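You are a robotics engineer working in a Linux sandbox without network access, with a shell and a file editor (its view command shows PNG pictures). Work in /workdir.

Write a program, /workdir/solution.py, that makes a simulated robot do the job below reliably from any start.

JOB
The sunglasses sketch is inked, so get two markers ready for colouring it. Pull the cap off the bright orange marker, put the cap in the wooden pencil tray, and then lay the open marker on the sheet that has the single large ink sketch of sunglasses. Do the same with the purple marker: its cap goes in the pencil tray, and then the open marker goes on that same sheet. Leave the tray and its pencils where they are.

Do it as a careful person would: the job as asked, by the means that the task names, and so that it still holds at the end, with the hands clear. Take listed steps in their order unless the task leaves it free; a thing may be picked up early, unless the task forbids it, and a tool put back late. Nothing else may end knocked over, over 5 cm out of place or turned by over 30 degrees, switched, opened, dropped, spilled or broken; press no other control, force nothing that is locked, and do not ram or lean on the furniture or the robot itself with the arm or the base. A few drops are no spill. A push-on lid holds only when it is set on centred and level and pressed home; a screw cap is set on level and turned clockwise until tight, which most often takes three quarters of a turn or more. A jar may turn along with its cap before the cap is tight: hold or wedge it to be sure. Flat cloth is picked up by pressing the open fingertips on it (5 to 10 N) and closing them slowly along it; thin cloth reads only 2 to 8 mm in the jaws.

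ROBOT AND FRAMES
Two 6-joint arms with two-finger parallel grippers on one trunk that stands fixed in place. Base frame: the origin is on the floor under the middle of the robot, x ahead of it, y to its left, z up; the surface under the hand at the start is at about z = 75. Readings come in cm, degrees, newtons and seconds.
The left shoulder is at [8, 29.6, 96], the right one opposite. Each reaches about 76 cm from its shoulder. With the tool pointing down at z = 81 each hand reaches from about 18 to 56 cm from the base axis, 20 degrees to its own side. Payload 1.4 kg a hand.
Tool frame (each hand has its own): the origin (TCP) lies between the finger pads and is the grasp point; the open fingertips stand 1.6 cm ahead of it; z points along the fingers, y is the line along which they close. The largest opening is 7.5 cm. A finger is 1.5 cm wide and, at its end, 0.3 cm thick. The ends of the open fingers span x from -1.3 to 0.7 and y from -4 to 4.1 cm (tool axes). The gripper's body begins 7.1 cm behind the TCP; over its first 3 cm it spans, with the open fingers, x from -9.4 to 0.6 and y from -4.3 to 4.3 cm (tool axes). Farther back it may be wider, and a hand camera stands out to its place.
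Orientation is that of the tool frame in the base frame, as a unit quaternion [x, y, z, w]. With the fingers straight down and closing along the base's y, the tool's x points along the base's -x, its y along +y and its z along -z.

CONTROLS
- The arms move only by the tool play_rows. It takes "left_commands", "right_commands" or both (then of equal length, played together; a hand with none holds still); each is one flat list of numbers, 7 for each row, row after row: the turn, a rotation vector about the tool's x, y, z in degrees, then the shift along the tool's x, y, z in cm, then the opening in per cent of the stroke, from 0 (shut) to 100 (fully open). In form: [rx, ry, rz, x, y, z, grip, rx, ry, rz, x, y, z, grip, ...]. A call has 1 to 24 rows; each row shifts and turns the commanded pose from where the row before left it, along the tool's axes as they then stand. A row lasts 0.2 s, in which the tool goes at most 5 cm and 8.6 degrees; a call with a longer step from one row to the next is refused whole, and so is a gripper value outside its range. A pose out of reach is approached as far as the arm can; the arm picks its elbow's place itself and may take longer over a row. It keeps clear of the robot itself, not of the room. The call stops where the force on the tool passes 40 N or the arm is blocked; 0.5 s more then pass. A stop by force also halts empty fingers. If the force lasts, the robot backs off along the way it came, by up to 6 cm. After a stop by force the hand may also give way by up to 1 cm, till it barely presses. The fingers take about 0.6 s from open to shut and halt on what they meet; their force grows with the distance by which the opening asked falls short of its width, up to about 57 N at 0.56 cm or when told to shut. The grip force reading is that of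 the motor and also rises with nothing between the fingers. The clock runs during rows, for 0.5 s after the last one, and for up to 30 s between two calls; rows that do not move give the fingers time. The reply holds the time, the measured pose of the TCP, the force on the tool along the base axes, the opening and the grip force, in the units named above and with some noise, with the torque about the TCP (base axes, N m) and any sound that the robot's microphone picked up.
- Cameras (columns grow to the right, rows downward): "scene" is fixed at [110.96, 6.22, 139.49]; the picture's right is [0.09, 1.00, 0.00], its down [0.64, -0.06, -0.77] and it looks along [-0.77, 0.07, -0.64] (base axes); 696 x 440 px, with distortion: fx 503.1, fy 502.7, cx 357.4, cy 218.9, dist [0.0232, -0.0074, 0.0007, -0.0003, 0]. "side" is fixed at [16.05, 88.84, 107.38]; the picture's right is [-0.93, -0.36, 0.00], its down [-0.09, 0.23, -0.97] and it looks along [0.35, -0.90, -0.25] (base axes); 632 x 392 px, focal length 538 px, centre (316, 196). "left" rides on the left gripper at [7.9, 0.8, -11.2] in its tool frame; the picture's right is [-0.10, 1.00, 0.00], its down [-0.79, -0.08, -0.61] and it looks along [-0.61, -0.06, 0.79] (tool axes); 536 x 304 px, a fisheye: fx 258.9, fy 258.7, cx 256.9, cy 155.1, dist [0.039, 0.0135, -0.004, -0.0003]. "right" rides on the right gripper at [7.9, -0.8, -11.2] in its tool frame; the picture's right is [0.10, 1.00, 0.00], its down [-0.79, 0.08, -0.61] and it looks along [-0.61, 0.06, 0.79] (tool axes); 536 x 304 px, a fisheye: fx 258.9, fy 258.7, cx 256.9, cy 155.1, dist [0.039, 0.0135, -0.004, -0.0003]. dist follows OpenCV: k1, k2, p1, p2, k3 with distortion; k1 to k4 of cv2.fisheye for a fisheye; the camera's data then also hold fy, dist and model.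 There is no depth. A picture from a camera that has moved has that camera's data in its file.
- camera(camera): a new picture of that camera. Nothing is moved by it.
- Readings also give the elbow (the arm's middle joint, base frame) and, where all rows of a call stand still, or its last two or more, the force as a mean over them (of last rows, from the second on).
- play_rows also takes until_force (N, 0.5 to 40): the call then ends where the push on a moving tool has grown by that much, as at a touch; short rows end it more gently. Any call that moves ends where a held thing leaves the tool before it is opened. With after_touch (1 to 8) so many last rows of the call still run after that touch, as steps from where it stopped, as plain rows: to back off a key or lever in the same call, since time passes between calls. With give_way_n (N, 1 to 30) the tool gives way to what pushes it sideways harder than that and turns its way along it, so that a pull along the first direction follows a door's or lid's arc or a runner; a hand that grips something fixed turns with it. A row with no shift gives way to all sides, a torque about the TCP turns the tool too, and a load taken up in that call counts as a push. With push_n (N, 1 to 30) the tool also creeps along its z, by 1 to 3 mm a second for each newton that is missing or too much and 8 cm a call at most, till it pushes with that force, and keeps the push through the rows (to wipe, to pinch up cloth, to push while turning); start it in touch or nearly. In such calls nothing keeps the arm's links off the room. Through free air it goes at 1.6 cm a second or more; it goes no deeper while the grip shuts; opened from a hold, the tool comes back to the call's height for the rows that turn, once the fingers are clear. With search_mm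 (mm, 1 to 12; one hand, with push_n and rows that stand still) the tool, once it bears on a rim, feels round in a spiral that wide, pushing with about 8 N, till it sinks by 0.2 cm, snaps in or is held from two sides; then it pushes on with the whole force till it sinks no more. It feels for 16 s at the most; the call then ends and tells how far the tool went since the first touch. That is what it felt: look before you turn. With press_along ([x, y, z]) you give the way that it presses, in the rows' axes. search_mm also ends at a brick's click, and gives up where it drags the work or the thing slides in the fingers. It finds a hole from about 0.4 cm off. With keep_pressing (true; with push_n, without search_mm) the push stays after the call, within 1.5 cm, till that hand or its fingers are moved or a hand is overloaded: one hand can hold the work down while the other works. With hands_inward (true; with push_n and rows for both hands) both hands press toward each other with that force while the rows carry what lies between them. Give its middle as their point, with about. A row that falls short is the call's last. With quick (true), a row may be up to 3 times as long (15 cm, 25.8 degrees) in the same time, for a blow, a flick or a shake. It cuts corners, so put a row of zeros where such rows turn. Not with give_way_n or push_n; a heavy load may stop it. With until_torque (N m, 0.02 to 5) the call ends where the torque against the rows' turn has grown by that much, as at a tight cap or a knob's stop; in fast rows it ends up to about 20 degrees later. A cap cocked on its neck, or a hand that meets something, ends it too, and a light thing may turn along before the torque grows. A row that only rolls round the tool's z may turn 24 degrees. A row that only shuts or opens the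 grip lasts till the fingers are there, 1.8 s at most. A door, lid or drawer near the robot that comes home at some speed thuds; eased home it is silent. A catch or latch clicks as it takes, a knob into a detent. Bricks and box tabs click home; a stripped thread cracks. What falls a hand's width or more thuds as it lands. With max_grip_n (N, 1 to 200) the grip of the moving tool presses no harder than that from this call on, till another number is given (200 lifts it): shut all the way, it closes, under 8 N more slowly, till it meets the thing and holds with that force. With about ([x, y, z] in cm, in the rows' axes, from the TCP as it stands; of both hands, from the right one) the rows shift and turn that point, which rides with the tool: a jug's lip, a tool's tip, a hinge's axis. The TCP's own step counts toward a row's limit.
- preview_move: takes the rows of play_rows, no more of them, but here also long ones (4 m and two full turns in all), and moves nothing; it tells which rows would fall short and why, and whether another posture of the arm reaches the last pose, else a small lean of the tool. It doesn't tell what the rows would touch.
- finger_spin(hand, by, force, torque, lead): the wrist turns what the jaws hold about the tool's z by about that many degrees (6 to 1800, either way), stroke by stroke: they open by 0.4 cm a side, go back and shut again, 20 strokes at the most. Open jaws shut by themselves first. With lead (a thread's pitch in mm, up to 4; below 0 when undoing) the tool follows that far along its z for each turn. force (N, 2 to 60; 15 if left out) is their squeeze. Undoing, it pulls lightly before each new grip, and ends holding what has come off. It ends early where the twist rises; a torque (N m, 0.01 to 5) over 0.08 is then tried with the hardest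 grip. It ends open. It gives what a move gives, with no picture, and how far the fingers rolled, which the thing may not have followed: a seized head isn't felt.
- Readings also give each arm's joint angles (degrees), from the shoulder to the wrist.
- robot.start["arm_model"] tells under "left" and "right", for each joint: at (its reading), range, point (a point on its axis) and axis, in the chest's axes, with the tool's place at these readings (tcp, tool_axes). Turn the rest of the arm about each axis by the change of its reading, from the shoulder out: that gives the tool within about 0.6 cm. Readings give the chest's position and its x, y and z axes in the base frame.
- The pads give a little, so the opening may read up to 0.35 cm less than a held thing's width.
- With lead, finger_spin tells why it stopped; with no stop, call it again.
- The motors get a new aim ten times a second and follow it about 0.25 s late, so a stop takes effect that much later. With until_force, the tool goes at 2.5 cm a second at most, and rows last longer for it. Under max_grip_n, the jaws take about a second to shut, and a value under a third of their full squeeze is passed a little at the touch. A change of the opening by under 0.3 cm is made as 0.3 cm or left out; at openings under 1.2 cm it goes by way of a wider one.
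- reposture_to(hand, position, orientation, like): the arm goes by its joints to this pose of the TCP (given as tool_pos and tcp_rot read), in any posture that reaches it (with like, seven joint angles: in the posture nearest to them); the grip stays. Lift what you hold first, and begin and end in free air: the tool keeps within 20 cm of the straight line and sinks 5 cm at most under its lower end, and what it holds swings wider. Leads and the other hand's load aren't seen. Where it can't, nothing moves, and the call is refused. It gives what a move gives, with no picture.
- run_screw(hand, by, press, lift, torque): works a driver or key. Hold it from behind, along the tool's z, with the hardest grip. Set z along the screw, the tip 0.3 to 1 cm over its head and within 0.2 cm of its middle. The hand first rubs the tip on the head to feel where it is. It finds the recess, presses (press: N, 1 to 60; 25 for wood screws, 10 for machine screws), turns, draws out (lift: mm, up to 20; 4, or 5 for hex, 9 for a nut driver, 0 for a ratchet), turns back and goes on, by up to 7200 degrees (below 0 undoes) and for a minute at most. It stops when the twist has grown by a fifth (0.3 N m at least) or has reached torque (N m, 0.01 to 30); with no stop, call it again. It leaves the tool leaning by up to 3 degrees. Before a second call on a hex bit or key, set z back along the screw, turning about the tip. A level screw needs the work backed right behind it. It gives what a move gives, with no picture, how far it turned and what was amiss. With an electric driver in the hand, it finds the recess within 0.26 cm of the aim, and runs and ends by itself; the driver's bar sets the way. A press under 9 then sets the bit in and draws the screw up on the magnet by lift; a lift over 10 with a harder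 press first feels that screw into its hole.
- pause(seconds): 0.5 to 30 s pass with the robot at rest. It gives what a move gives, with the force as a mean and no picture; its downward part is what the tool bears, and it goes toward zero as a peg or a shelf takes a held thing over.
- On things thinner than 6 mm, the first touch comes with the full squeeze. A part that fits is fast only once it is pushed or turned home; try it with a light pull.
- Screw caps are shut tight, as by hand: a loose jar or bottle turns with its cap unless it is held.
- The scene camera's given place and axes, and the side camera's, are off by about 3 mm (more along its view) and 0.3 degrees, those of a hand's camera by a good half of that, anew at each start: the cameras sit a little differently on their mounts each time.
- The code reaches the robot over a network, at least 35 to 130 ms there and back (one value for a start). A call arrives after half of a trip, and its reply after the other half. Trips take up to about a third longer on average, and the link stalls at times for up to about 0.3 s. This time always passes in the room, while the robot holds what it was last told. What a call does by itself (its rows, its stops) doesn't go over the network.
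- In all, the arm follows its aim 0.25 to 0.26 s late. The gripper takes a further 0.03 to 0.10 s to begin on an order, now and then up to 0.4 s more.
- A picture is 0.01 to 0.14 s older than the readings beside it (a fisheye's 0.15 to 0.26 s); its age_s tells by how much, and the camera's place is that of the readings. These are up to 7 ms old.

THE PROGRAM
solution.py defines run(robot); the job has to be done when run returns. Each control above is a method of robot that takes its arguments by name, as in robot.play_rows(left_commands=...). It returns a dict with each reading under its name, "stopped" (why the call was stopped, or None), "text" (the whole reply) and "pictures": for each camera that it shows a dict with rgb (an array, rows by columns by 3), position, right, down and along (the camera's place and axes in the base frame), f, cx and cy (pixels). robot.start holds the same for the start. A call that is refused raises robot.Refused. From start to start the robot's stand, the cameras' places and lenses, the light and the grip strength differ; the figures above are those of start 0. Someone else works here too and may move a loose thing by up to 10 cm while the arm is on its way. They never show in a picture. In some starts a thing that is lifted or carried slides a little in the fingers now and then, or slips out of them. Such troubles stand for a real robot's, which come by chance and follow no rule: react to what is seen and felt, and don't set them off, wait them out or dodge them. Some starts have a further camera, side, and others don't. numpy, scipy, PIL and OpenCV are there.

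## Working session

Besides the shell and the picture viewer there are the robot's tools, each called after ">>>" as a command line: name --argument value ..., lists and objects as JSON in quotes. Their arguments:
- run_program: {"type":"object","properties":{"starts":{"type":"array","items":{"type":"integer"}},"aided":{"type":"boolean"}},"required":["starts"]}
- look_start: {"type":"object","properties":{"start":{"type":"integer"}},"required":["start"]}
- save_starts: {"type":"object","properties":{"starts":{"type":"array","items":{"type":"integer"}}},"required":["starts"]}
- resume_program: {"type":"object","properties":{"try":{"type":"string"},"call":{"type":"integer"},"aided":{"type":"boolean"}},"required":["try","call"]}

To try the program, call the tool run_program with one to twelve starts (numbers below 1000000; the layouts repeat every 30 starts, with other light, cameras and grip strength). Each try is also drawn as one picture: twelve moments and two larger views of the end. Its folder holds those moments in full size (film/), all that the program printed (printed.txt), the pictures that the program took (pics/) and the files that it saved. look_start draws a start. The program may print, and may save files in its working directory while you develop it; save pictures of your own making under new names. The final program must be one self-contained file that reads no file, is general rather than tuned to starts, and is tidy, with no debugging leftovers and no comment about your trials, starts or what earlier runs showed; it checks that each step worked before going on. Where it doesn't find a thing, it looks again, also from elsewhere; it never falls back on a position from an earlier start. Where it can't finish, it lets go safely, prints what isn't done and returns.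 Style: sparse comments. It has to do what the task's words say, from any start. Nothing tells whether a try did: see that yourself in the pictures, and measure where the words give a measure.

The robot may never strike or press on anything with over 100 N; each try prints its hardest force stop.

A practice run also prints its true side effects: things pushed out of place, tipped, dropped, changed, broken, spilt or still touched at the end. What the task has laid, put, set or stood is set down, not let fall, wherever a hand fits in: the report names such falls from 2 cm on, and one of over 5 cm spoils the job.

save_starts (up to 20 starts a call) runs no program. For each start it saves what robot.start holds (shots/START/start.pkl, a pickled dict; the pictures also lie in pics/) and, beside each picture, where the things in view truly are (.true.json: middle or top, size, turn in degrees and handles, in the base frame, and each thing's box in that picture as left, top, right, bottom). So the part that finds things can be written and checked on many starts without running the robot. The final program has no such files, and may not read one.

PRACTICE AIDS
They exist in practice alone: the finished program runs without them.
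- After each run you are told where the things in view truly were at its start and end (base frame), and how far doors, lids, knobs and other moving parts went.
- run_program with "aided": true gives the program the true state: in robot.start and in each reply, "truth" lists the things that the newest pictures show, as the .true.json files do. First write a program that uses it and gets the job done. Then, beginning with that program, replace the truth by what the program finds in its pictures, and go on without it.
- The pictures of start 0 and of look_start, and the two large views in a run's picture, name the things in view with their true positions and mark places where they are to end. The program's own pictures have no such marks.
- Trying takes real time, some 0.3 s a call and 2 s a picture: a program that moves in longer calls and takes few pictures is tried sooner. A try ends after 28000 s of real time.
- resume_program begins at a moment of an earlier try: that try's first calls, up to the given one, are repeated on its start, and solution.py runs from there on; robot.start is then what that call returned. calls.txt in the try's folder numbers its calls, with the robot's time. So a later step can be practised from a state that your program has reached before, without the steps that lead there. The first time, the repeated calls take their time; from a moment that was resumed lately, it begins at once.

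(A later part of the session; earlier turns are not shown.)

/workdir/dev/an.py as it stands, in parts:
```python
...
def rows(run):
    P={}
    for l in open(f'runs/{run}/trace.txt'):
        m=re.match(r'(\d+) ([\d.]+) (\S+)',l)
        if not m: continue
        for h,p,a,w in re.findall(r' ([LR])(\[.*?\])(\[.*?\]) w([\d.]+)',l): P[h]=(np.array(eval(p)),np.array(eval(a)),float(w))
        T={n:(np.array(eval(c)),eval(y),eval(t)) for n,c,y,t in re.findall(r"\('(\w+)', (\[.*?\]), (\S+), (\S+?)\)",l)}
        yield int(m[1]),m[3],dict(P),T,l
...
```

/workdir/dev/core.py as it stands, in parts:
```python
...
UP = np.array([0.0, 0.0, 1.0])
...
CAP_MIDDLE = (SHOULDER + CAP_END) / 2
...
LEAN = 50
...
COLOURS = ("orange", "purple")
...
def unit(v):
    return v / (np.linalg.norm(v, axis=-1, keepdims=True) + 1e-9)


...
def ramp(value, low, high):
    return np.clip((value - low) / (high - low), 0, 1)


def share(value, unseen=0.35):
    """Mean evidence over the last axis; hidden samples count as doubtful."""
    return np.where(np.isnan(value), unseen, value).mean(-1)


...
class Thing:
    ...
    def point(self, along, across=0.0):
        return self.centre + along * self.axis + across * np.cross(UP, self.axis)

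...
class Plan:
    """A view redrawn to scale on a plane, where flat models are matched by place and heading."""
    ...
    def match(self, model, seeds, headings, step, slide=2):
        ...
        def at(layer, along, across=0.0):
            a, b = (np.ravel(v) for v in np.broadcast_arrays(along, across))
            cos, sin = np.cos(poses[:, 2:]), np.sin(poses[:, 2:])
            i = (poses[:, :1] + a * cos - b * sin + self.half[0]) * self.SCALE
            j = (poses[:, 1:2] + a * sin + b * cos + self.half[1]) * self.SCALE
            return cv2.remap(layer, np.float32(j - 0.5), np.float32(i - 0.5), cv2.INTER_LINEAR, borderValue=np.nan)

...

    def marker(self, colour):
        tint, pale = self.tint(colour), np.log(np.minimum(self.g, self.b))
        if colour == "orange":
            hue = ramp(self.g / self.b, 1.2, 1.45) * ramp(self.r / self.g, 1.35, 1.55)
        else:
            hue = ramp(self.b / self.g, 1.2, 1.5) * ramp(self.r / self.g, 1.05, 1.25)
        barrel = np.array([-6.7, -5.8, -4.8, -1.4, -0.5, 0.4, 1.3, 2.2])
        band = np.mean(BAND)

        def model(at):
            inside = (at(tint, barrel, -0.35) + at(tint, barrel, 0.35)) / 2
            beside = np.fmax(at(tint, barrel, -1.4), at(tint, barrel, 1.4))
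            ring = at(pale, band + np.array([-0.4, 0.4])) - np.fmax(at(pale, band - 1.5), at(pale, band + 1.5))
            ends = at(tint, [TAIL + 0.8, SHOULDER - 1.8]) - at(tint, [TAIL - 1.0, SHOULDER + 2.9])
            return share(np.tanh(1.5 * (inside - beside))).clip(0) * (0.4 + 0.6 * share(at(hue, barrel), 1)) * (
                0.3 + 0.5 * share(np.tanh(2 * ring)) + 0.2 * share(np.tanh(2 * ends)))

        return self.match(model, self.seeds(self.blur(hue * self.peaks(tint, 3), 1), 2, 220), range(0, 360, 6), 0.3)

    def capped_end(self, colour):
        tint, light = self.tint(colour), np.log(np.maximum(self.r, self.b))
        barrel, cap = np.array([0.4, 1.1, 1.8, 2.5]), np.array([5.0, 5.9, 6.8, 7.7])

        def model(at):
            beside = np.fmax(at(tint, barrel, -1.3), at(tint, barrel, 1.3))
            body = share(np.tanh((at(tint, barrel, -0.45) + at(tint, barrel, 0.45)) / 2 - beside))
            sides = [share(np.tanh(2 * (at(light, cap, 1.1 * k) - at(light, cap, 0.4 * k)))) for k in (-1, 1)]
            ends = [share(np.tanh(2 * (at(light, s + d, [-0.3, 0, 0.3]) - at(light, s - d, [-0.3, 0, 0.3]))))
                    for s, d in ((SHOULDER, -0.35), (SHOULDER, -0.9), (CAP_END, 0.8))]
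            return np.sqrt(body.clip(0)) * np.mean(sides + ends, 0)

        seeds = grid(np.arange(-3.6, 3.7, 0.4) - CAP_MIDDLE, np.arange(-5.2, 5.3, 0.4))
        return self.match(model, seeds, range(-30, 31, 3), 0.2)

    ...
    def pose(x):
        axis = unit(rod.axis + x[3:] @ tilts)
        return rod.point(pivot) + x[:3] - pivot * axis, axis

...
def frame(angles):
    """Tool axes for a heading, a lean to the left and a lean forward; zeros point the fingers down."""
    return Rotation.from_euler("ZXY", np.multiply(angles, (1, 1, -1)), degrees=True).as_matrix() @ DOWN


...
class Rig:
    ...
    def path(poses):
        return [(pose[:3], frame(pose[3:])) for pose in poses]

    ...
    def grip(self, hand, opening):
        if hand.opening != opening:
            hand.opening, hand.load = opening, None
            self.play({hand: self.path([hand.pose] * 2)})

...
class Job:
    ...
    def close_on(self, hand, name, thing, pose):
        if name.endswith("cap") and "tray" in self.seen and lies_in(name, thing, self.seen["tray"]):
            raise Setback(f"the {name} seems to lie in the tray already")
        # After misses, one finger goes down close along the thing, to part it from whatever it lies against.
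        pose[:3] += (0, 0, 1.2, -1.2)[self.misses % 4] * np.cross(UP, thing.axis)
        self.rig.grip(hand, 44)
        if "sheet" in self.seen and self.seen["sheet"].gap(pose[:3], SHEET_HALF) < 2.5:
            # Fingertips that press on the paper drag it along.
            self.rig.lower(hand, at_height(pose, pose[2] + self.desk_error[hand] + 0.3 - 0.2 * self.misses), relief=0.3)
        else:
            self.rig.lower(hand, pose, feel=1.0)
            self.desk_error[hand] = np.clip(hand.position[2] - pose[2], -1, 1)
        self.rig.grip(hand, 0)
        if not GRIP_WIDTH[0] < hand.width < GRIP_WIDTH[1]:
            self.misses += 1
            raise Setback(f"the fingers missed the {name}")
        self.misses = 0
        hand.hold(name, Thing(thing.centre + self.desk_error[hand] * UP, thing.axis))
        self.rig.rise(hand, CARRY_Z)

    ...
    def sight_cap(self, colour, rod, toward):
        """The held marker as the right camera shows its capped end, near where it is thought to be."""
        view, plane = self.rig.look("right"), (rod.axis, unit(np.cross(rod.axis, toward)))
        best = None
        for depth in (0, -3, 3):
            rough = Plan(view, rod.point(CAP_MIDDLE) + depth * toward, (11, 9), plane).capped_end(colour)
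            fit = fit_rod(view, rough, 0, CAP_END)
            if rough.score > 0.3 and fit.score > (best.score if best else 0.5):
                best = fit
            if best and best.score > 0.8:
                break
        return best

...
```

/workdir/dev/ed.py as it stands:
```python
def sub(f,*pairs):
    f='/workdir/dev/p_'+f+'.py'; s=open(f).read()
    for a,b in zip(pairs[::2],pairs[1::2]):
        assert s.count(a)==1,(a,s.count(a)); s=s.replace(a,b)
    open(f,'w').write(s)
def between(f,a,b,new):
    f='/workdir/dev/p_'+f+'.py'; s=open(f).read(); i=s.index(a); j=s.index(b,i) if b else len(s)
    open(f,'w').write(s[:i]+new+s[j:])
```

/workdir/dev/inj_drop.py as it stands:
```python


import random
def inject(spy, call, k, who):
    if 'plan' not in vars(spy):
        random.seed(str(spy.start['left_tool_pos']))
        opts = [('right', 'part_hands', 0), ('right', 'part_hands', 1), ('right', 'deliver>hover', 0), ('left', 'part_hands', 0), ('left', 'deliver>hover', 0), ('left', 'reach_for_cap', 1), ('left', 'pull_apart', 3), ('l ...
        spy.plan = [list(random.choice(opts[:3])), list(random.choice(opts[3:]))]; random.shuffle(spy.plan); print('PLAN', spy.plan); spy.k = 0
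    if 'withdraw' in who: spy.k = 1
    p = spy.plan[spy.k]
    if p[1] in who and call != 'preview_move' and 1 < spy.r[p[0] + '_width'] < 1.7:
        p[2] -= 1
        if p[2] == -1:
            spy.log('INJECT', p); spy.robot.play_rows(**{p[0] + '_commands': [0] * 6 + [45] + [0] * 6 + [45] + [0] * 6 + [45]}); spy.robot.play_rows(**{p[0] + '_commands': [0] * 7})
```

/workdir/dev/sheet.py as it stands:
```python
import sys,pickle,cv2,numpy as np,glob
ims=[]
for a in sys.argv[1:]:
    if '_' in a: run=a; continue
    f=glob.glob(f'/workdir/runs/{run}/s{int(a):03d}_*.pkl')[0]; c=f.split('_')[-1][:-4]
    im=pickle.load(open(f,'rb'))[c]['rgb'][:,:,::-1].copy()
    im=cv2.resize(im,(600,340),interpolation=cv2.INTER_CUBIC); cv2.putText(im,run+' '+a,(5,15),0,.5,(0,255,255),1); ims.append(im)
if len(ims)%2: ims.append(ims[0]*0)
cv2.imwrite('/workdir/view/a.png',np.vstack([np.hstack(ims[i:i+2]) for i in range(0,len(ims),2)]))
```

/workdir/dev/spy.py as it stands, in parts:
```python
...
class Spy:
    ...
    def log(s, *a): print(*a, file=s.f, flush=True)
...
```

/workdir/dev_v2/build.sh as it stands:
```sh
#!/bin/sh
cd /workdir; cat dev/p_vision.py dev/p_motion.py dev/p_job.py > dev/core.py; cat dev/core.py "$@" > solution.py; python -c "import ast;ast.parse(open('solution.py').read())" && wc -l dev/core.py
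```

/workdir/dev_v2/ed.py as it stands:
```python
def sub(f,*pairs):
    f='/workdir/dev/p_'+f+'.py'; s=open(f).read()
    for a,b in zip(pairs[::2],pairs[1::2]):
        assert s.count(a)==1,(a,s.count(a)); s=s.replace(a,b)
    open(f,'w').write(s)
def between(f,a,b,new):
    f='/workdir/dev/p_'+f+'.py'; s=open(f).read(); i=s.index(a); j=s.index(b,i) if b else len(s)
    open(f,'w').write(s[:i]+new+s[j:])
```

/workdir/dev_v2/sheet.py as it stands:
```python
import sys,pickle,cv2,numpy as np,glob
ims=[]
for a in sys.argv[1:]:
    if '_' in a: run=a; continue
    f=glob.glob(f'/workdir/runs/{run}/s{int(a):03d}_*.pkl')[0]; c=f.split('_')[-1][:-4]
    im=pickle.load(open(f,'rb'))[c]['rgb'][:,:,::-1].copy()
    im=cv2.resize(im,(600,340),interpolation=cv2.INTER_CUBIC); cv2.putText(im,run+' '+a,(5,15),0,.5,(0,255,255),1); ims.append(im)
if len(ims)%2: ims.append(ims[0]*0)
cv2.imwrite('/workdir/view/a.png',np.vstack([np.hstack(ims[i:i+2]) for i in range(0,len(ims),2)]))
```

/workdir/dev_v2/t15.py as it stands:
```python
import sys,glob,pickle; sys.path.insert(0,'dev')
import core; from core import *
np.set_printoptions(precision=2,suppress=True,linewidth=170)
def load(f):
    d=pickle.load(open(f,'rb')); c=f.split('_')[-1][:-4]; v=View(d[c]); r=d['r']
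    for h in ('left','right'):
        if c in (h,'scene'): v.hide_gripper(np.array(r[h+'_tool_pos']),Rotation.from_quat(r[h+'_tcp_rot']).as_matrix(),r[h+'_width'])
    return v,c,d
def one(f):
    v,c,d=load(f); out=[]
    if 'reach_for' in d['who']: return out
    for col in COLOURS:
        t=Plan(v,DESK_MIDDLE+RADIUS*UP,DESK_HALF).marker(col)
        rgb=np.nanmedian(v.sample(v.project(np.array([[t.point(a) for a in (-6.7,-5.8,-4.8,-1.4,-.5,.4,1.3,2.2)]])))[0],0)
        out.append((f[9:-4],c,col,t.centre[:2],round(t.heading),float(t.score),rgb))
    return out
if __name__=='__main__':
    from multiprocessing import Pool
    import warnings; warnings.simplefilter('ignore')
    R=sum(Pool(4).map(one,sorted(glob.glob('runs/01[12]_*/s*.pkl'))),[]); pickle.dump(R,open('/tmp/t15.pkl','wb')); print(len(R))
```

>>> run_program --starts '[13]' --aided true

```text
start 13: the program ran to its end; ended at 318 s after 293 calls; force stops 0; side effects: none; picture: runs/015_start13/film.png
truly, at the start (base frame, cm): carrot orange marker middle [46.5, 6.0, 75.8], turned -90.0 degrees; pencil tray top [43.0, -18.0, 75.4], turned -90.0 degrees; sunglasses sketch middle [43.0, 25.0, 75.0], its own corners [[25.6, 28.2, 75.0], [35.5, 9.0, 75.0], [60.4, 21.8, 75.0], [50.5, 41.0, 75.0]], 100% lying open; grape purple marker middle [32.5, -3.0, 75.8], turned -90.0 degrees; grape purple marker cap middle [26.1, -3.0, 75.8], turned -90.0 degrees; green HB pencil middle [43.1, -15.9, 75.7], turned 90.0 degrees; pencil tray middle [43.0, -18.0, 75.8], turned -90.0 degrees; red 2B pencil middle [42.9, -18.0, 75.7], turned 90.0 degrees; white 2H pencil middle [42.7, -20.1, 75.7], turned 90.0 degrees; carrot orange marker cap middle [52.9, 6.0, 75.8], turned -90.0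 degrees; black felt pen cap middle [63.6, -31.2, 75.7], turned -120.0 degrees
truly, at the end (base frame, cm): carrot orange marker middle [41.0, 26.2, 75.8], turned 111.0 degrees; pencil tray top [43.0, -18.0, 75.4], turned -90.0 degrees; sunglasses sketch middle [42.9, 25.1, 75.0], its own corners [[25.5, 28.3, 75.0], [35.4, 9.1, 75.0], [60.2, 21.8, 75.0], [50.4, 41.1, 75.0]], 100% lying open; grape purple marker middle [43.2, 20.0, 75.8], turned -64.0 degrees; white 2H pencil middle [42.7, -20.2, 75.7], turned 90.0 degrees; carrot orange marker cap middle [39.3, -16.6, 76.1], turned -88.0 degrees; grape purple marker cap middle [45.1, -19.0, 76.1], turned -180.0 degrees; pencil tray middle [43.0, -18.0, 75.8], turned -90.0 degrees; red 2B pencil middle [42.9, -17.9, 75.7], turned 91.0 degrees; green HB pencil middle [43.1, -15.5, 75.7], turned 87.0 degrees; eraser middle [58.0, -46.0, 75.6], turned -20.0 degrees; black felt pen cap middle [63.6, -31.2, 75.7], turned -120.0 degrees; caliper slide middle [57.7, -56.7, 75.3], slid to 0.0 (shut 0.0, open 15.0); blank sheet middle [63.4, 48.2, 75.0], its own corners [[60.4, 65.6, 75.0], [45.8, 49.7, 75.0], [66.3, 30.8, 75.0], [81.0, 46.7, 75.0]], 100% lying open; caliper middle [57.4, -63.4, 75.2], turned -90.0 degrees
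truly, parts that move: caliper slide slides from 0 (shut) to 150 (open) mm: 0 at the start, 0 to 0 on the way, 0 at the end; ruler roller turns from 0 (shut) to 360 (open) degrees: 0.1 at the start, 0.1 to 0.1 on the way, 0.1 at the end
PLAN [['left', 'reach_for_cap', 1], ['right', 'part_hands', 1]]
Setback: the orange marker slipped out of the fingers.
Setback: the fingers missed the orange marker.
Setback: the fingers missed the orange marker.
Setback: the right hand fell short.
Setback: the purple cap slipped out of the fingers.
calls 289 time 317.8
```

```bash
cd /workdir && cat > dev/ev.py <<'E'
# compact event view: ev.py RUN FROM TO
import sys,re; sys.path.insert(0,'dev')
import numpy as np
run,a,b=sys.argv[1],int(sys.argv[2]),int(sys.argv[3]); n=0; T={}; last=None; out=[]; scene=False
for l in open(f'/workdir/runs/{run}/trace.txt'):
    m=re.match(r'(\d+) ',l)
    if m: n=int(m[1])
    new={k:(eval(c),eval(y),eval(t)) for k,c,y,t in re.findall(r"\('(\w+)', (\[.*?\]), (\S+), (\S+?)\)",l)}
    if not a<=n<=b: T.update(new); continue
    l=re.sub(r" \('\w+', \[.*","",l.rstrip()); l=re.sub(r'>settle|>travel|>sightings|>look|>play|put_away>|uncap>| 0.0 score| 75.76| 76.5 | 75\.  |stopped in row.*','',l); l=re.sub(r'(\d\.\d)\d(?=[ ,\]])',r'\1',l); l=re.sub(' +',' ',l).replace(', ',',')
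    if 'PREVIEW' in l:
        if 'short' in l and (not out or out[-1][0]!='P'): out.append(['P',f'{n} short',{}])
        continue
    if 'CAM' in l: scene='scene' in l; out.append(['C',f'{n} CAM '+l.split()[2],{}]); continue
    if l.startswith(' '):
        if not(scene and l.split()[0] in('tray','sheet')) and l not in out[-1][1] and float(l.split()[-1])>.3: out[-1][1]+=' |'+l
        continue
    w=l.split()[2] if m else l
    if m: l=re.sub(r'^(\d+) \S+',r'\1',l)
    if out and out[-1][0]==w: out.pop()
    out.append([w,l,new])
for w,l,new in out:
    ch={k:v for k,v in new.items() if k not in T or np.abs(np.subtract(v[0],T[k][0])).max()>.35}; T.update(ch)
    print(l,*[f"{k}{v[0]}{v[1]:.0f}/{v[2]}".replace(' ','') for k,v in ch.items()])
E
grep -n -B1 SETBACK runs/015_start13/trace.txt | grep -v -e SETBACK -e '^--' | cut -d- -f2 | cut -c1-50; python dev/ev.py 015_start13 25 100
```

```text
24 28.4 uncap>reach_for_cap>settle L[37.45, 0.87, 
45 53.8 uncap>take>close_on>grip>play L[39.53, 
67 78.3 uncap>take>close_on>grip>play L[39.83, 
104 122.9 uncap>reach_for_cap>settle R[40.28, 6.79
220 247.2 uncap>part_hands L[39.84, 10.74, 81.96][
26 part_hands L[36.2,13.7,86.6][0,-1,1] w0.0 F[-4,2,0] R[36.3,-13.8,86.1][0,1,1] w5.6 F[4,1,0] caker[40.2,0.4,75.8]-85/90 grker[32.5,-3.0,75.8]-90/90 grcap[26.1,-3.0,75.8]-90/90 cacap[46.6,0.9,75.8]-85/90
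27 grip L[36.2,13.7,86.6][0,-1,1] w3.3 F[-4,1,1]
28 park L[30.3,35.7,91.6][0,0,0] w7.5 F[4,0,1]
29 CAM scene | marker orange [39.0 0.5] 4.1 0.91 | marker purple [37.4 -2.7 ] -6.9 0.62
30 take>make_room>park R[29.8,-35.8,91.8][0,0,0] w7.5 F[0,1,-1]
32 take>home_in L[34.9,0.3,84.1][4,0,1] w7.5 F[-3,4,0]
33 CAM left | marker orange [41.0 -3.3] 4.8 0.99
35 take>home_in L[37.1,-3.4,83.6][4,0,0] w7.5 F[-8,9,0]
36 CAM left | marker orange [41.4 -3.3] 4.8 0.98
38 take>home_in L[39.6,-3.6,79.6][5,0,0] w7.5 F[-6,4,0]
39 CAM left | marker orange [41.4 -2.7] 5.4 0.98
40 take>close_on>grip L[39.5,-3.5,79.5][5,0,0] w3.3 F[-5,4,-1]
44 take>close_on>lower L[39.5,-2.9,78.4][5,0,0] w3.3 F[-6,5,4] grcap[26.1,-2.7,76.2]-89/88
45 take>close_on>grip L[39.5,-2.4,78.3][5,1,0] w0.0 F[-2,1,3] grker[32.4,-2.6,75.8]-90/90 grcap[26.1,-2.5,75.8]-90/90
SETBACK the fingers missed the orange marker
46 grip L[39.5,-2.4,77.8][6,1,1] w3.3 F[0,1,3] grcap[26.0,-1.8,75.8]-94/90
48 park>rise L[39.6,-2.5,83.0][6,1,1] w3.3 F[3,-2,-2]
49 park L[30.1,36.0,92.0][0,-1,0] w7.5 F[3,0,0]
50 CAM scene | marker orange [39.0 0.5] 4.1 0.92 | marker purple [31.5 -1.7] 175.9 0.96
52 take>home_in L[35.1,0.1,84.4][4,-1,1] w7.5 F[-4,4,0]
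53 CAM left | marker orange [40.9 -3.3 ] 4.8 0.98
55 take>home_in L[37.1,-3.4,83.5][5,0,0] w7.5 F[-5,4,0]
56 CAM left | marker orange [41.4 -3.2] 4.8 0.98
60 take>home_in L[39.3,-3.2,79.3][5,0,0] w7.5 F[-1,1,-1]
61 CAM left | marker orange [41.6 -2.6] 6.0 0.98
62 take>close_on>grip L[39.4,-3.3,79.6][5,0,0] w3.3 F[-2,1,0]
66 take>close_on>lower L[39.6,-3.2,78.5][6,-1,0] w3.3 F[-4,2,2]
67 take>close_on>grip L[39.8,-3.0,78.5][6,0,1] w0.0 F[-5,3,2] grker[32.4,-1.5,75.8]86/90 grcap[26.0,-1.2,75.8]86/90
SETBACK the fingers missed the orange marker
68 grip L[39.7,-2.6,78.4][6,0,0] w3.3 F[-2,2,2] caker[40.1,3.2,75.8]93/90 cacap[46.4,3.5,75.8]93/90
70 park>rise L[39.7,-2.6,82.9][6,0,0] w3.3 F[1,-1,-2] caker[40.0,3.8,75.8]93/90 grker[32.3,-1.9,75.8]-4/90 cacap[46.4,4.2,75.8]93/90
71 park L[30.0,35.8,92.2][0,0,1] w7.4 F[4,0,0]
72 CAM scene | marker orange [38.8 4.1] 2.9 0.93 | marker purple [31.5 -1.9] 176.5 0.96
74 take>home_in L[34.9,3.7,84.2][3,-1,0] w7.4 F[-4,4,0]
75 CAM left | marker orange [40.8 0.4] 3.5 0.98
77 take>home_in L[36.7,0.2,83.7][4,0,0] w7.4 F[-5,4,0]
78 CAM left | marker orange [40.9 0.5] 4.8 0.98
80 take>home_in L[39.0,0.3,79.4][5,0,0] w7.4 F[-1,1,1]
81 CAM left | marker orange [41.0 1.1] 5.4 0.98
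82 take>close_on>grip L[39.0,0.4,79.4][5,0,0] w3.2 F[-5,2,1]
86 take>close_on>lower L[38.9,2.1,77.1][5,0,0] w3.2 F[2,-1,1]
87 take>close_on>grip L[38.9,2.1,77.0][5,0,0] w1.5 F[4,-3,0] caker[40.0,4.3,75.8]93/90 cacap[46.4,4.6,75.8]93/90
88 take>close_on>rise L[38.6,2.4,79.9][5,0,-1] w1.5 F[-1,-1,-2] caker[39.7,4.6,78.7]94/91 cacap[46.0,4.9,78.6]94/91
89 travel L[37.9,0.5,81.6][-1,-49,2] w1.5 F[2,-2,0] caker[39.9,0.7,79.1]100/91 cacap[46.3,1.1,79.0]100/91
90 reach_for_cap R[46.2,-6.7,87.5][2,49,3] w5.6 F[-1,0,0]
91 CAM right | capped_end orange [36.7 2.0 83.5] 13.0 0.2 score 0.49 | fit_rod [37.0 6.1 84.6] 4.5 -0.0 score 0.74 | capped_end orange [34.9 0.4 86.3] 1.8 0.0 score 0.4 | fit_rod [34.7 -0.3 87.3] -0.8 -0.0 score 0.58 | capped_end orange [37.1 5.2 82.8] 9.2 0.2 score 0.54 | fit_rod [37.2 7.2 84.2] 1.5 -0.0 score 0.75
94 reach_for_cap R[44.1,3.8,86.1][-4,49,-2] w5.5 F[2,-10,3] caker[39.7,3.3,78.1]121/94 cacap[46.0,4.0,77.7]121/94
95 CAM right | capped_end orange [34.7 7.3 84.7] -3.5 -0.1 score 0.49 | fit_rod [34.4 5.8 85.3] -0.9 -0.0 score 0.47 | capped_end orange [34.1 4.4 86.0] 0.8 -0.0 score 0.51 | fit_rod [34.0 4.3 86.3] 0.8 -0.0 score 0.56 | capped_end orange [35.3 9.4 82.4] -1.2 -0.1 score 0.52 | fit_rod [36.1 12.4 80.8] 3.8 -0.1 score 0.45
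99 reach_for_cap R[39.9,2.9,87.3][-6,50,-6] w4.8 F[-1,0,0] caker[39.7,1.8,78.4]108/92 cacap[46.0,2.2,78.2]108/92
100 CAM right | capped_end orange [32.1 5.8 88.3] 14.2 0.2 score 0.46 | fit_rod [33.4 9.8 87.7] 10.9 0.0 score 0.45 | capped_end orange [32.9 4.9 91.8] 2.8 -0.0 score 0.54 | fit_rod [32.6 4.6 91.9] 0.1 -0.0 score 0.63 | capped_end orange [31.5 9.0 87.5 ] 10.8 0.1 score 0.49 | fit_rod [32.1 9.5 87.5] 9.7 0.1 score 0.6
```

```bash
cd /workdir && python dev/ev.py 015_start13 101 122 | cut -c1-260; python dev/sheet.py 015_start13 39 91 95 100
```

```text
102 reach_for_cap R[38.9,4.3,91.7][-5,50,-3] w4.1 F[0,0,-1] caker[39.6,1.7,78.4]107/92 grker[32.3,-1.9,75.8]-4/90 grcap[26.0,-1.4,75.8]176/90 cacap[46.0,2.1,78.2]107/92
103 CAM right | capped_end orange [35.7 6.3 93.8] -19.3 -0.4 score 0.42 | fit_rod [35.9 6.9 93.9] -20.3 -0.4 score 0.31 | capped_end orange [29.8 1.0 92.5] -12.7 -0.3 score 0.46 | fit_rod [29.3 1.1 93.3] -13.1 -0.3 score 0.31 | capped_end orange [35.8 10.5 94.
104 reach_for_cap R[40.2,6.7,93.2][0,51,1] w4.1 F[-6,-2,0]
SETBACK the right hand fell short
106 part_hands L[36.6,10.3,81.9][-1,-2,1] w1.5 F[-4,2,-1] R[36.4,-13.9,86.6][0,1,1] w4.1 F[2,1,0] caker[38.4,11.9,80.8]88/89 cacap[44.7,11.7,80.9]88/89
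107 park R[29.8,-35.9,91.5][0,0,-1] w7.4 F[2,0,-2]
108 travel L[37.6,0.4,81.1][-1,-49,1] w1.5 F[1,0,1] caker[39.7,0.6,78.7]102/91 cacap[46.0,1.0,78.6]102/91
109 reach_for_cap R[45.8,-6.8,86.8][2,49,2] w5.6 F[-6,-1,1]
110 CAM right | capped_end orange [36.5 2.0 83.3] 12.0 0.2 score 0.5 | fit_rod [36.7 5.6 84.4] 5.9 -0.0 score 0.63 | capped_end orange [36.1 -0.7 84.6] 12.3 0.2 score 0.4 | fit_rod [36.2 1.8 85.3] 7.1 0.0 score 0.43 | capped_end orange [40.5 1.7 78.2] -1.3 -0.
113 reach_for_cap R[46.6,-1.4,83.6][0,51,0] w5.6 F[-4,-2,1] caker[39.9,0.5,81.4]97/90 cacap[46.3,0.9,81.4]97/90
114 CAM right | capped_end orange [41.0 1.7 81.1] -1.0 -0.0 score 0.7 | fit_rod [40.1 0.4 81.7] 3.5 -0.0 score 0.95
115 reach_for_cap R[46.4,-0.6,83.0][2,50,1] w4.8 F[-8,-2,1]
116 CAM right | capped_end orange [40.5 0.5 81.8] 1.1 -0.0 score 0.72 | fit_rod [40.1 0.2 81.8] 4.0 -0.0 score 0.98
120 reach_for_cap R[46.2,0.2,81.5][1,50,0] w4.1 F[-4,-1,0]
121 CAM right | capped_end orange [40.9 0.5 82.0] 2.0 -0.0 score 0.79 | fit_rod [40.0 0.1 82.0] 4.4 -0.0 score 0.95
122 reach_for_cap R[46.3,0.2,81.7][1,50,0] w4.1 F[-1,-1,0]
```

View /workdir/view/a.png

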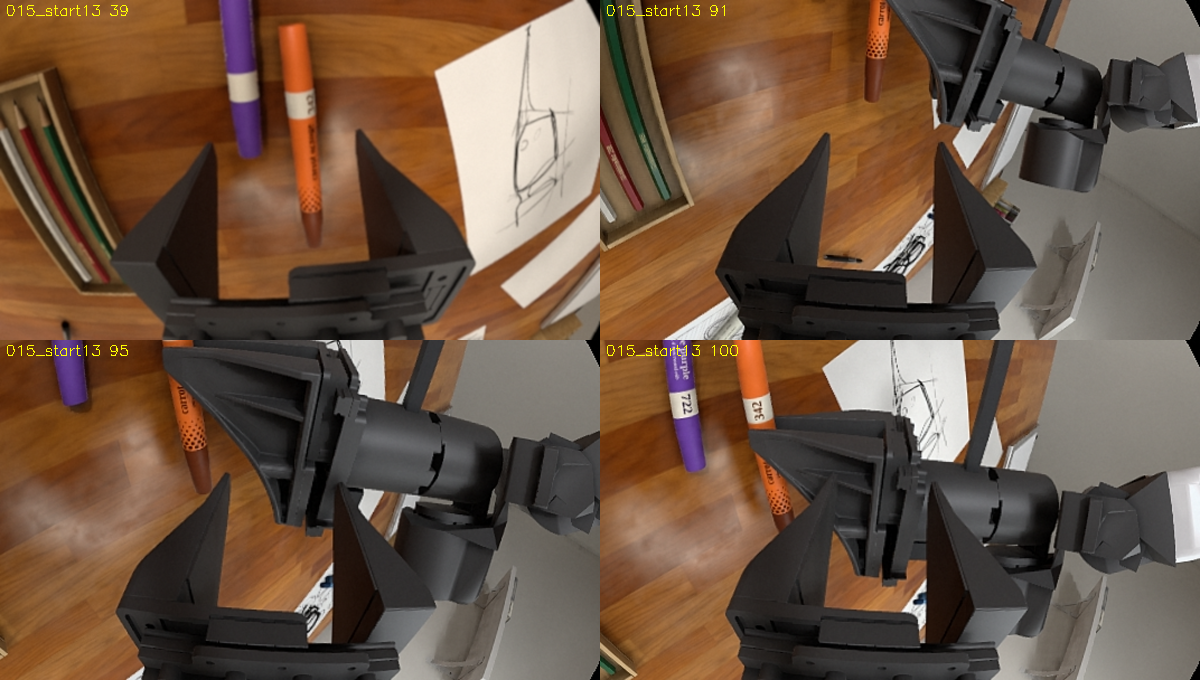

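```bash
cd /workdir && python - <<'E'
import sys; sys.path.insert(0,'dev')
from ed import *
sub('vision','''    def marker(self, colour):
        tint, pale = self.tint(colour), np.log(np.minimum(self.g, self.b))
        if colour == "orange":
            hue = ramp(self.g / self.b, 1.2, 1.45) * ramp(self.r / self.g, 1.35, 1.55)
        else:
            hue = ramp(self.b / self.g, 1.2, 1.5) * ramp(self.r / self.g, 1.05, 1.25)
''','''    def hue(self, colour):
        if colour == "orange":
            return ramp(self.g / self.b, 1.2, 1.45) * ramp(self.r / self.g, 1.35, 1.55)
        return ramp(self.b / self.g, 1.2, 1.5) * ramp(self.r / self.g, 1.05, 1.25)

    def marker(self, colour):
        tint, hue, pale = self.tint(colour), self.hue(colour), np.log(np.minimum(self.g, self.b))
''',
'''        tint, light = self.tint(colour), np.log(np.maximum(self.r, self.b))
''','''        tint, hue, light = self.tint(colour), self.hue(colour), np.log(np.maximum(self.r, self.b))
        vivid = ramp(self.r / self.g, 1.3, 1.55) if colour == "orange" else ramp(self.b / self.g, 1.1, 1.3)
''',
'''            return np.sqrt(body.clip(0)) * np.mean(sides + ends, 0)
''','''            return np.sqrt(body.clip(0) * share(at(hue, barrel))) * share(at(vivid, cap), 0.6) * np.mean(sides + ends, 0)
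''')
E
dev/build.sh dev/spy.py dev/inj_drop.py
cat > dev/t17.py <<'E'
import sys,re,types; sys.path.insert(0,'dev')
from t15 import *
import warnings; warnings.simplefilter('ignore')
toward=frame((0,LEAN,0))[:,2]
def cases():
    for run in sorted(glob.glob('runs/01[1-9]_*')):
        cur=None; C=[]
        for l in open(run+'/trace.txt'):
            if 'CAM' in l: cur=[int(l.split()[0]),None,None,0] if 'reach_for' in l else None; C.append(cur)
            elif cur and 'capped_end' in l: cur[1]=l.split()[1]
            elif cur and 'fit_rod' in l:
                v=[float(x) for x in re.findall(r'-?\d+\.?\d*(?:e[-+]\d+)?',l)]; h=np.radians(v[3])
                if v[5]>cur[3] and abs(v[1])<3.5 and v[2]<83.5: cur[2:]=Thing(np.array(v[:3]),unit(np.array([np.cos(h),np.sin(h),v[4]]))),v[5]
        for c in filter(None,C):
            if c[3]>.7: yield f'{run}/s{c[0]:03d}_right.pkl',c[1],c[2]
def one(a):
    f,col,ref=a; v,_,d=load(f); rng=np.random.default_rng(len(f)+int(f[-13:-10])); job=types.SimpleNamespace(rig=types.SimpleNamespace(look=lambda c:v)); out=[]
    gap=(ref.point(CAP_MIDDLE)-d['r']['right_tool_pos'])@toward
    for k in range(3):
        off=rng.uniform(-1,1,3)*(2,3,3) if k<2 else np.array([rng.uniform(-6,6),*(rng.choice([-1,1,1,1])*np.array([6.5,7.7]))])
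        S=[]; ce=Plan.capped_end
        Plan.capped_end=lambda s,c:(t:=ce(s,c),S.append(t.score))[0]
        t=Job.sight_cap(job,col,Thing(ref.centre+off,np.array([np.sign(ref.axis[0]),0,0.])),toward); Plan.capped_end=ce
        out.append((f,col,k,gap,np.linalg.norm(t.point(CAP_MIDDLE)-ref.point(CAP_MIDDLE)) if t else np.nan,t.score if t else 0,max(S)))
    return out
if __name__=='__main__':
    from multiprocessing import Pool
    R=sum(Pool(2).map(one,list(cases())),[])
    for col in COLOURS:
      for lo,hi in ((-2,3),(3,6),(6,20)):
        A=np.array([r[3:] for r in R if r[2]<2 and r[1]==col and lo<r[3]<=hi]); print(col,lo,len(A),'none',np.isnan(A[:,1]).sum(),'err',np.nanpercentile(A[:,1],[50,95,100]),'fit',np.percentile(A[:,2],[0,5,50]),'rough',np.percentile(A[:,3],[0,5,50]))
      N=[r for r in R if r[2]==2 and r[1]==col and not r[4]<2]; print(' neg',len(N),sum(r[5]>0 for r in N),np.sort([r[6] for r in N])[-5:])
    for r in [r for r in R if r[2]<2 and not r[4]<1.5][:8]: print(r[0][5:],r[1],np.array(r[3:]))
E
time python dev/t17.py
```

```text
897 dev/core.py
orange -2 108 none 0 err [0.04 0.89 1.2 ] fit [0.82 0.84 0.96] rough [0.38 0.62 0.73]
orange 3 34 none 0 err [0.14 0.51 0.78] fit [0.8  0.81 0.87] rough [0.36 0.4  0.64]
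orange 6 48 none 0 err [0.23 0.99 3.71] fit [0.8  0.83 0.9 ] rough [0.37 0.48 0.56]
 neg 95 0 [0.23 0.24 0.26 0.27 0.29]
purple -2 82 none 0 err [0.07 0.27 0.42] fit [1. 1. 1.] rough [0.45 0.61 0.75]
purple 3 44 none 0 err [0.06 0.13 0.18] fit [0.98 1.   1.  ] rough [0.67 0.69 0.77]
purple 6 20 none 0 err [0.09 0.19 0.22] fit [1. 1. 1.] rough [0.76 0.76 0.82]
 neg 73 0 [0.12 0.12 0.12 0.13 0.13]
013_start13/s025_right.pkl orange [12.75  3.71  0.83  0.56]
real	0m24.639s
user	0m47.293s
sys	0m0.416s
```

```bash
cd /workdir && python - <<'E'
import sys; sys.path.insert(0,'dev')
from ed import *
sub('job','rough.score > 0.3 and','rough.score > 0.33 and',
'''        pose[:3] += (0, 0, 1.2, -1.2)[self.misses % 4] * np.cross(UP, thing.axis)
        self.rig.grip(hand, 44)
''','''        opening, aside = ((52, 0), (36, 0), (44, 1.2), (44, -1.2))[self.misses % 4]
        pose[:3] += aside * np.cross(UP, thing.axis)
        self.rig.grip(hand, opening)
''')
E
dev/build.sh dev/spy.py dev/inj_drop.py; python dev/ev.py 015_start13 218 262 | cut -c1-200
```

```text
898 dev/core.py
218 pull_cap>pull_apart L[52.0,2.2,86.9][-12,-49,23] w1.4 F[2,0,-2] R[29.0,-0.3,82.5][-15,46,-25] w1.3 F[2,1,-1] heard: pop grker[50.4,2.0,83.6]106/101 grcap[29.2,0.0,81.8]82/71
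219 part_hands R[28.8,-7.4,82.9][-16,46,-27] w1.3 F[3,1,-2] grcap[28.9,-7.0,82.2]81/69
INJECT ['right','part_hands',-1]
220 part_hands L[39.8,10.7,81.9][0,-1,2] w1.4 F[-3,2,1] R[37.1,-11.0,80.9][0,1,5] w0.0 F[-3,-3,1] grker[37.8,12.4,80.7]-34/90 grcap[26.5,0.4,75.7]-70/92
SETBACK the purple cap slipped out of the fingers
221 grip R[37.1,-10.9,80.9][0,1,5] w3.3 F[-3,-3,1]
223 park>rise R[37.2,-10.9,83.0][0,1,5] w3.3 F[0,0,-2]
224 park R[29.9,-35.7,91.8][0,0,0] w7.4 F[0,1,0]
225 CAM scene | marker orange [43.7 27.8] 3.7 0.58 | cap orange [ 38.7 -16.2 ] 10.0 0.6 | cap purple [25.9 0.6] 19.4 0.97
227 inspect R[36.6,-18.2,86.5][0,0,1] w7.4 F[-7,-3,0]
228 CAM right | tray [ 43.1 -18.2 ] -1.9 0.86 | marker orange [ 43.9 -23.0 ] 166.8 0.38 | cap orange [ 39.4 -16.8 ] 0.0 0.84
229 CAM scene | cap orange [ 38.6 -16.4 ] 0.0 0.71
230 CAM scene | marker orange [44.3 28.0] 5.4 0.57 | cap orange [ 38.8 -16.5 ] 0.0 0.7 | cap purple [25.9 0.6] 19.4 0.97
231 take>make_room L[38.5,20.3,80.3][0,1,-1] w1.4 F[4,-2,-1] grker[36.4,21.2,79.4]-6/86
233 take>home_in R[24.1,0.2,83.7][19,0,0] w7.4 F[-2,-3,0]
234 CAM right | cap purple [26.4 0.3] 18.1 0.99
235 take>home_in R[26.2,0.2,79.6][18,0,0] w7.4 F[-3,-2,0]
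236 CAM right | cap purple [26.6 0.2] 19.4 0.99
237 take>close_on>grip R[26.2,0.2,79.5][18,0,0] w3.3 F[-3,-4,0]
243 take>close_on>lower R[26.7,0.4,76.8][19,0,0] w3.3 F[-1,1,2]
244 take>close_on>grip R[26.7,0.4,76.8][19,0,0] w1.3 F[0,0,2]
246 take>close_on>rise R[26.6,0.1,80.8][19,0,0] w1.3 F[-1,0,-2] grcap[26.4,0.0,79.7]-70/92
247 CAM scene | marker orange [44.7 28. ] 24.6 0.64 | cap orange [ 38.7 -16.2 ] 7.5 0.71
249 deliver>hover R[45.7,-16.4,81.7][0,1,1] w1.3 F[-6,-1,0] grcap[45.4,-16.4,80.8]-91/93
250 CAM scene | marker orange [44.8 28. ] 24.6 0.62 | cap orange [ 45.2 -22.9 ] 31.2 0.4
251 CAM right | tray [ 42.7 -18.2 76.5] -0.6 0.45 | cap orange [ 40.2 -17.1 ] 140.6 0.4
253 deliver>hover R[45.5,-19.1,80.4][-1,0,0] w1.3 F[6,2,0] grcap[45.1,-19.1,79.5]-90/92
258 deliver>release>lower R[45.5,-19.2,77.8][0,0,0] w1.3 F[0,1,0] grcap[45.2,-19.2,76.9]-90/92
259 deliver>release>grip R[45.5,-19.3,77.7][-1,0,0] w2.4 F[0,1,1] grcap[45.3,-18.9,76.1]-109/91
261 deliver>release>rise R[45.6,-19.3,82.9][-1,0,1] w2.4 F[0,1,-2]
262 CAM scene | marker orange [44.7 28. ] 24.6 0.63 | cap orange [ 45.1 -22.7 ] 34.4 0.34
```

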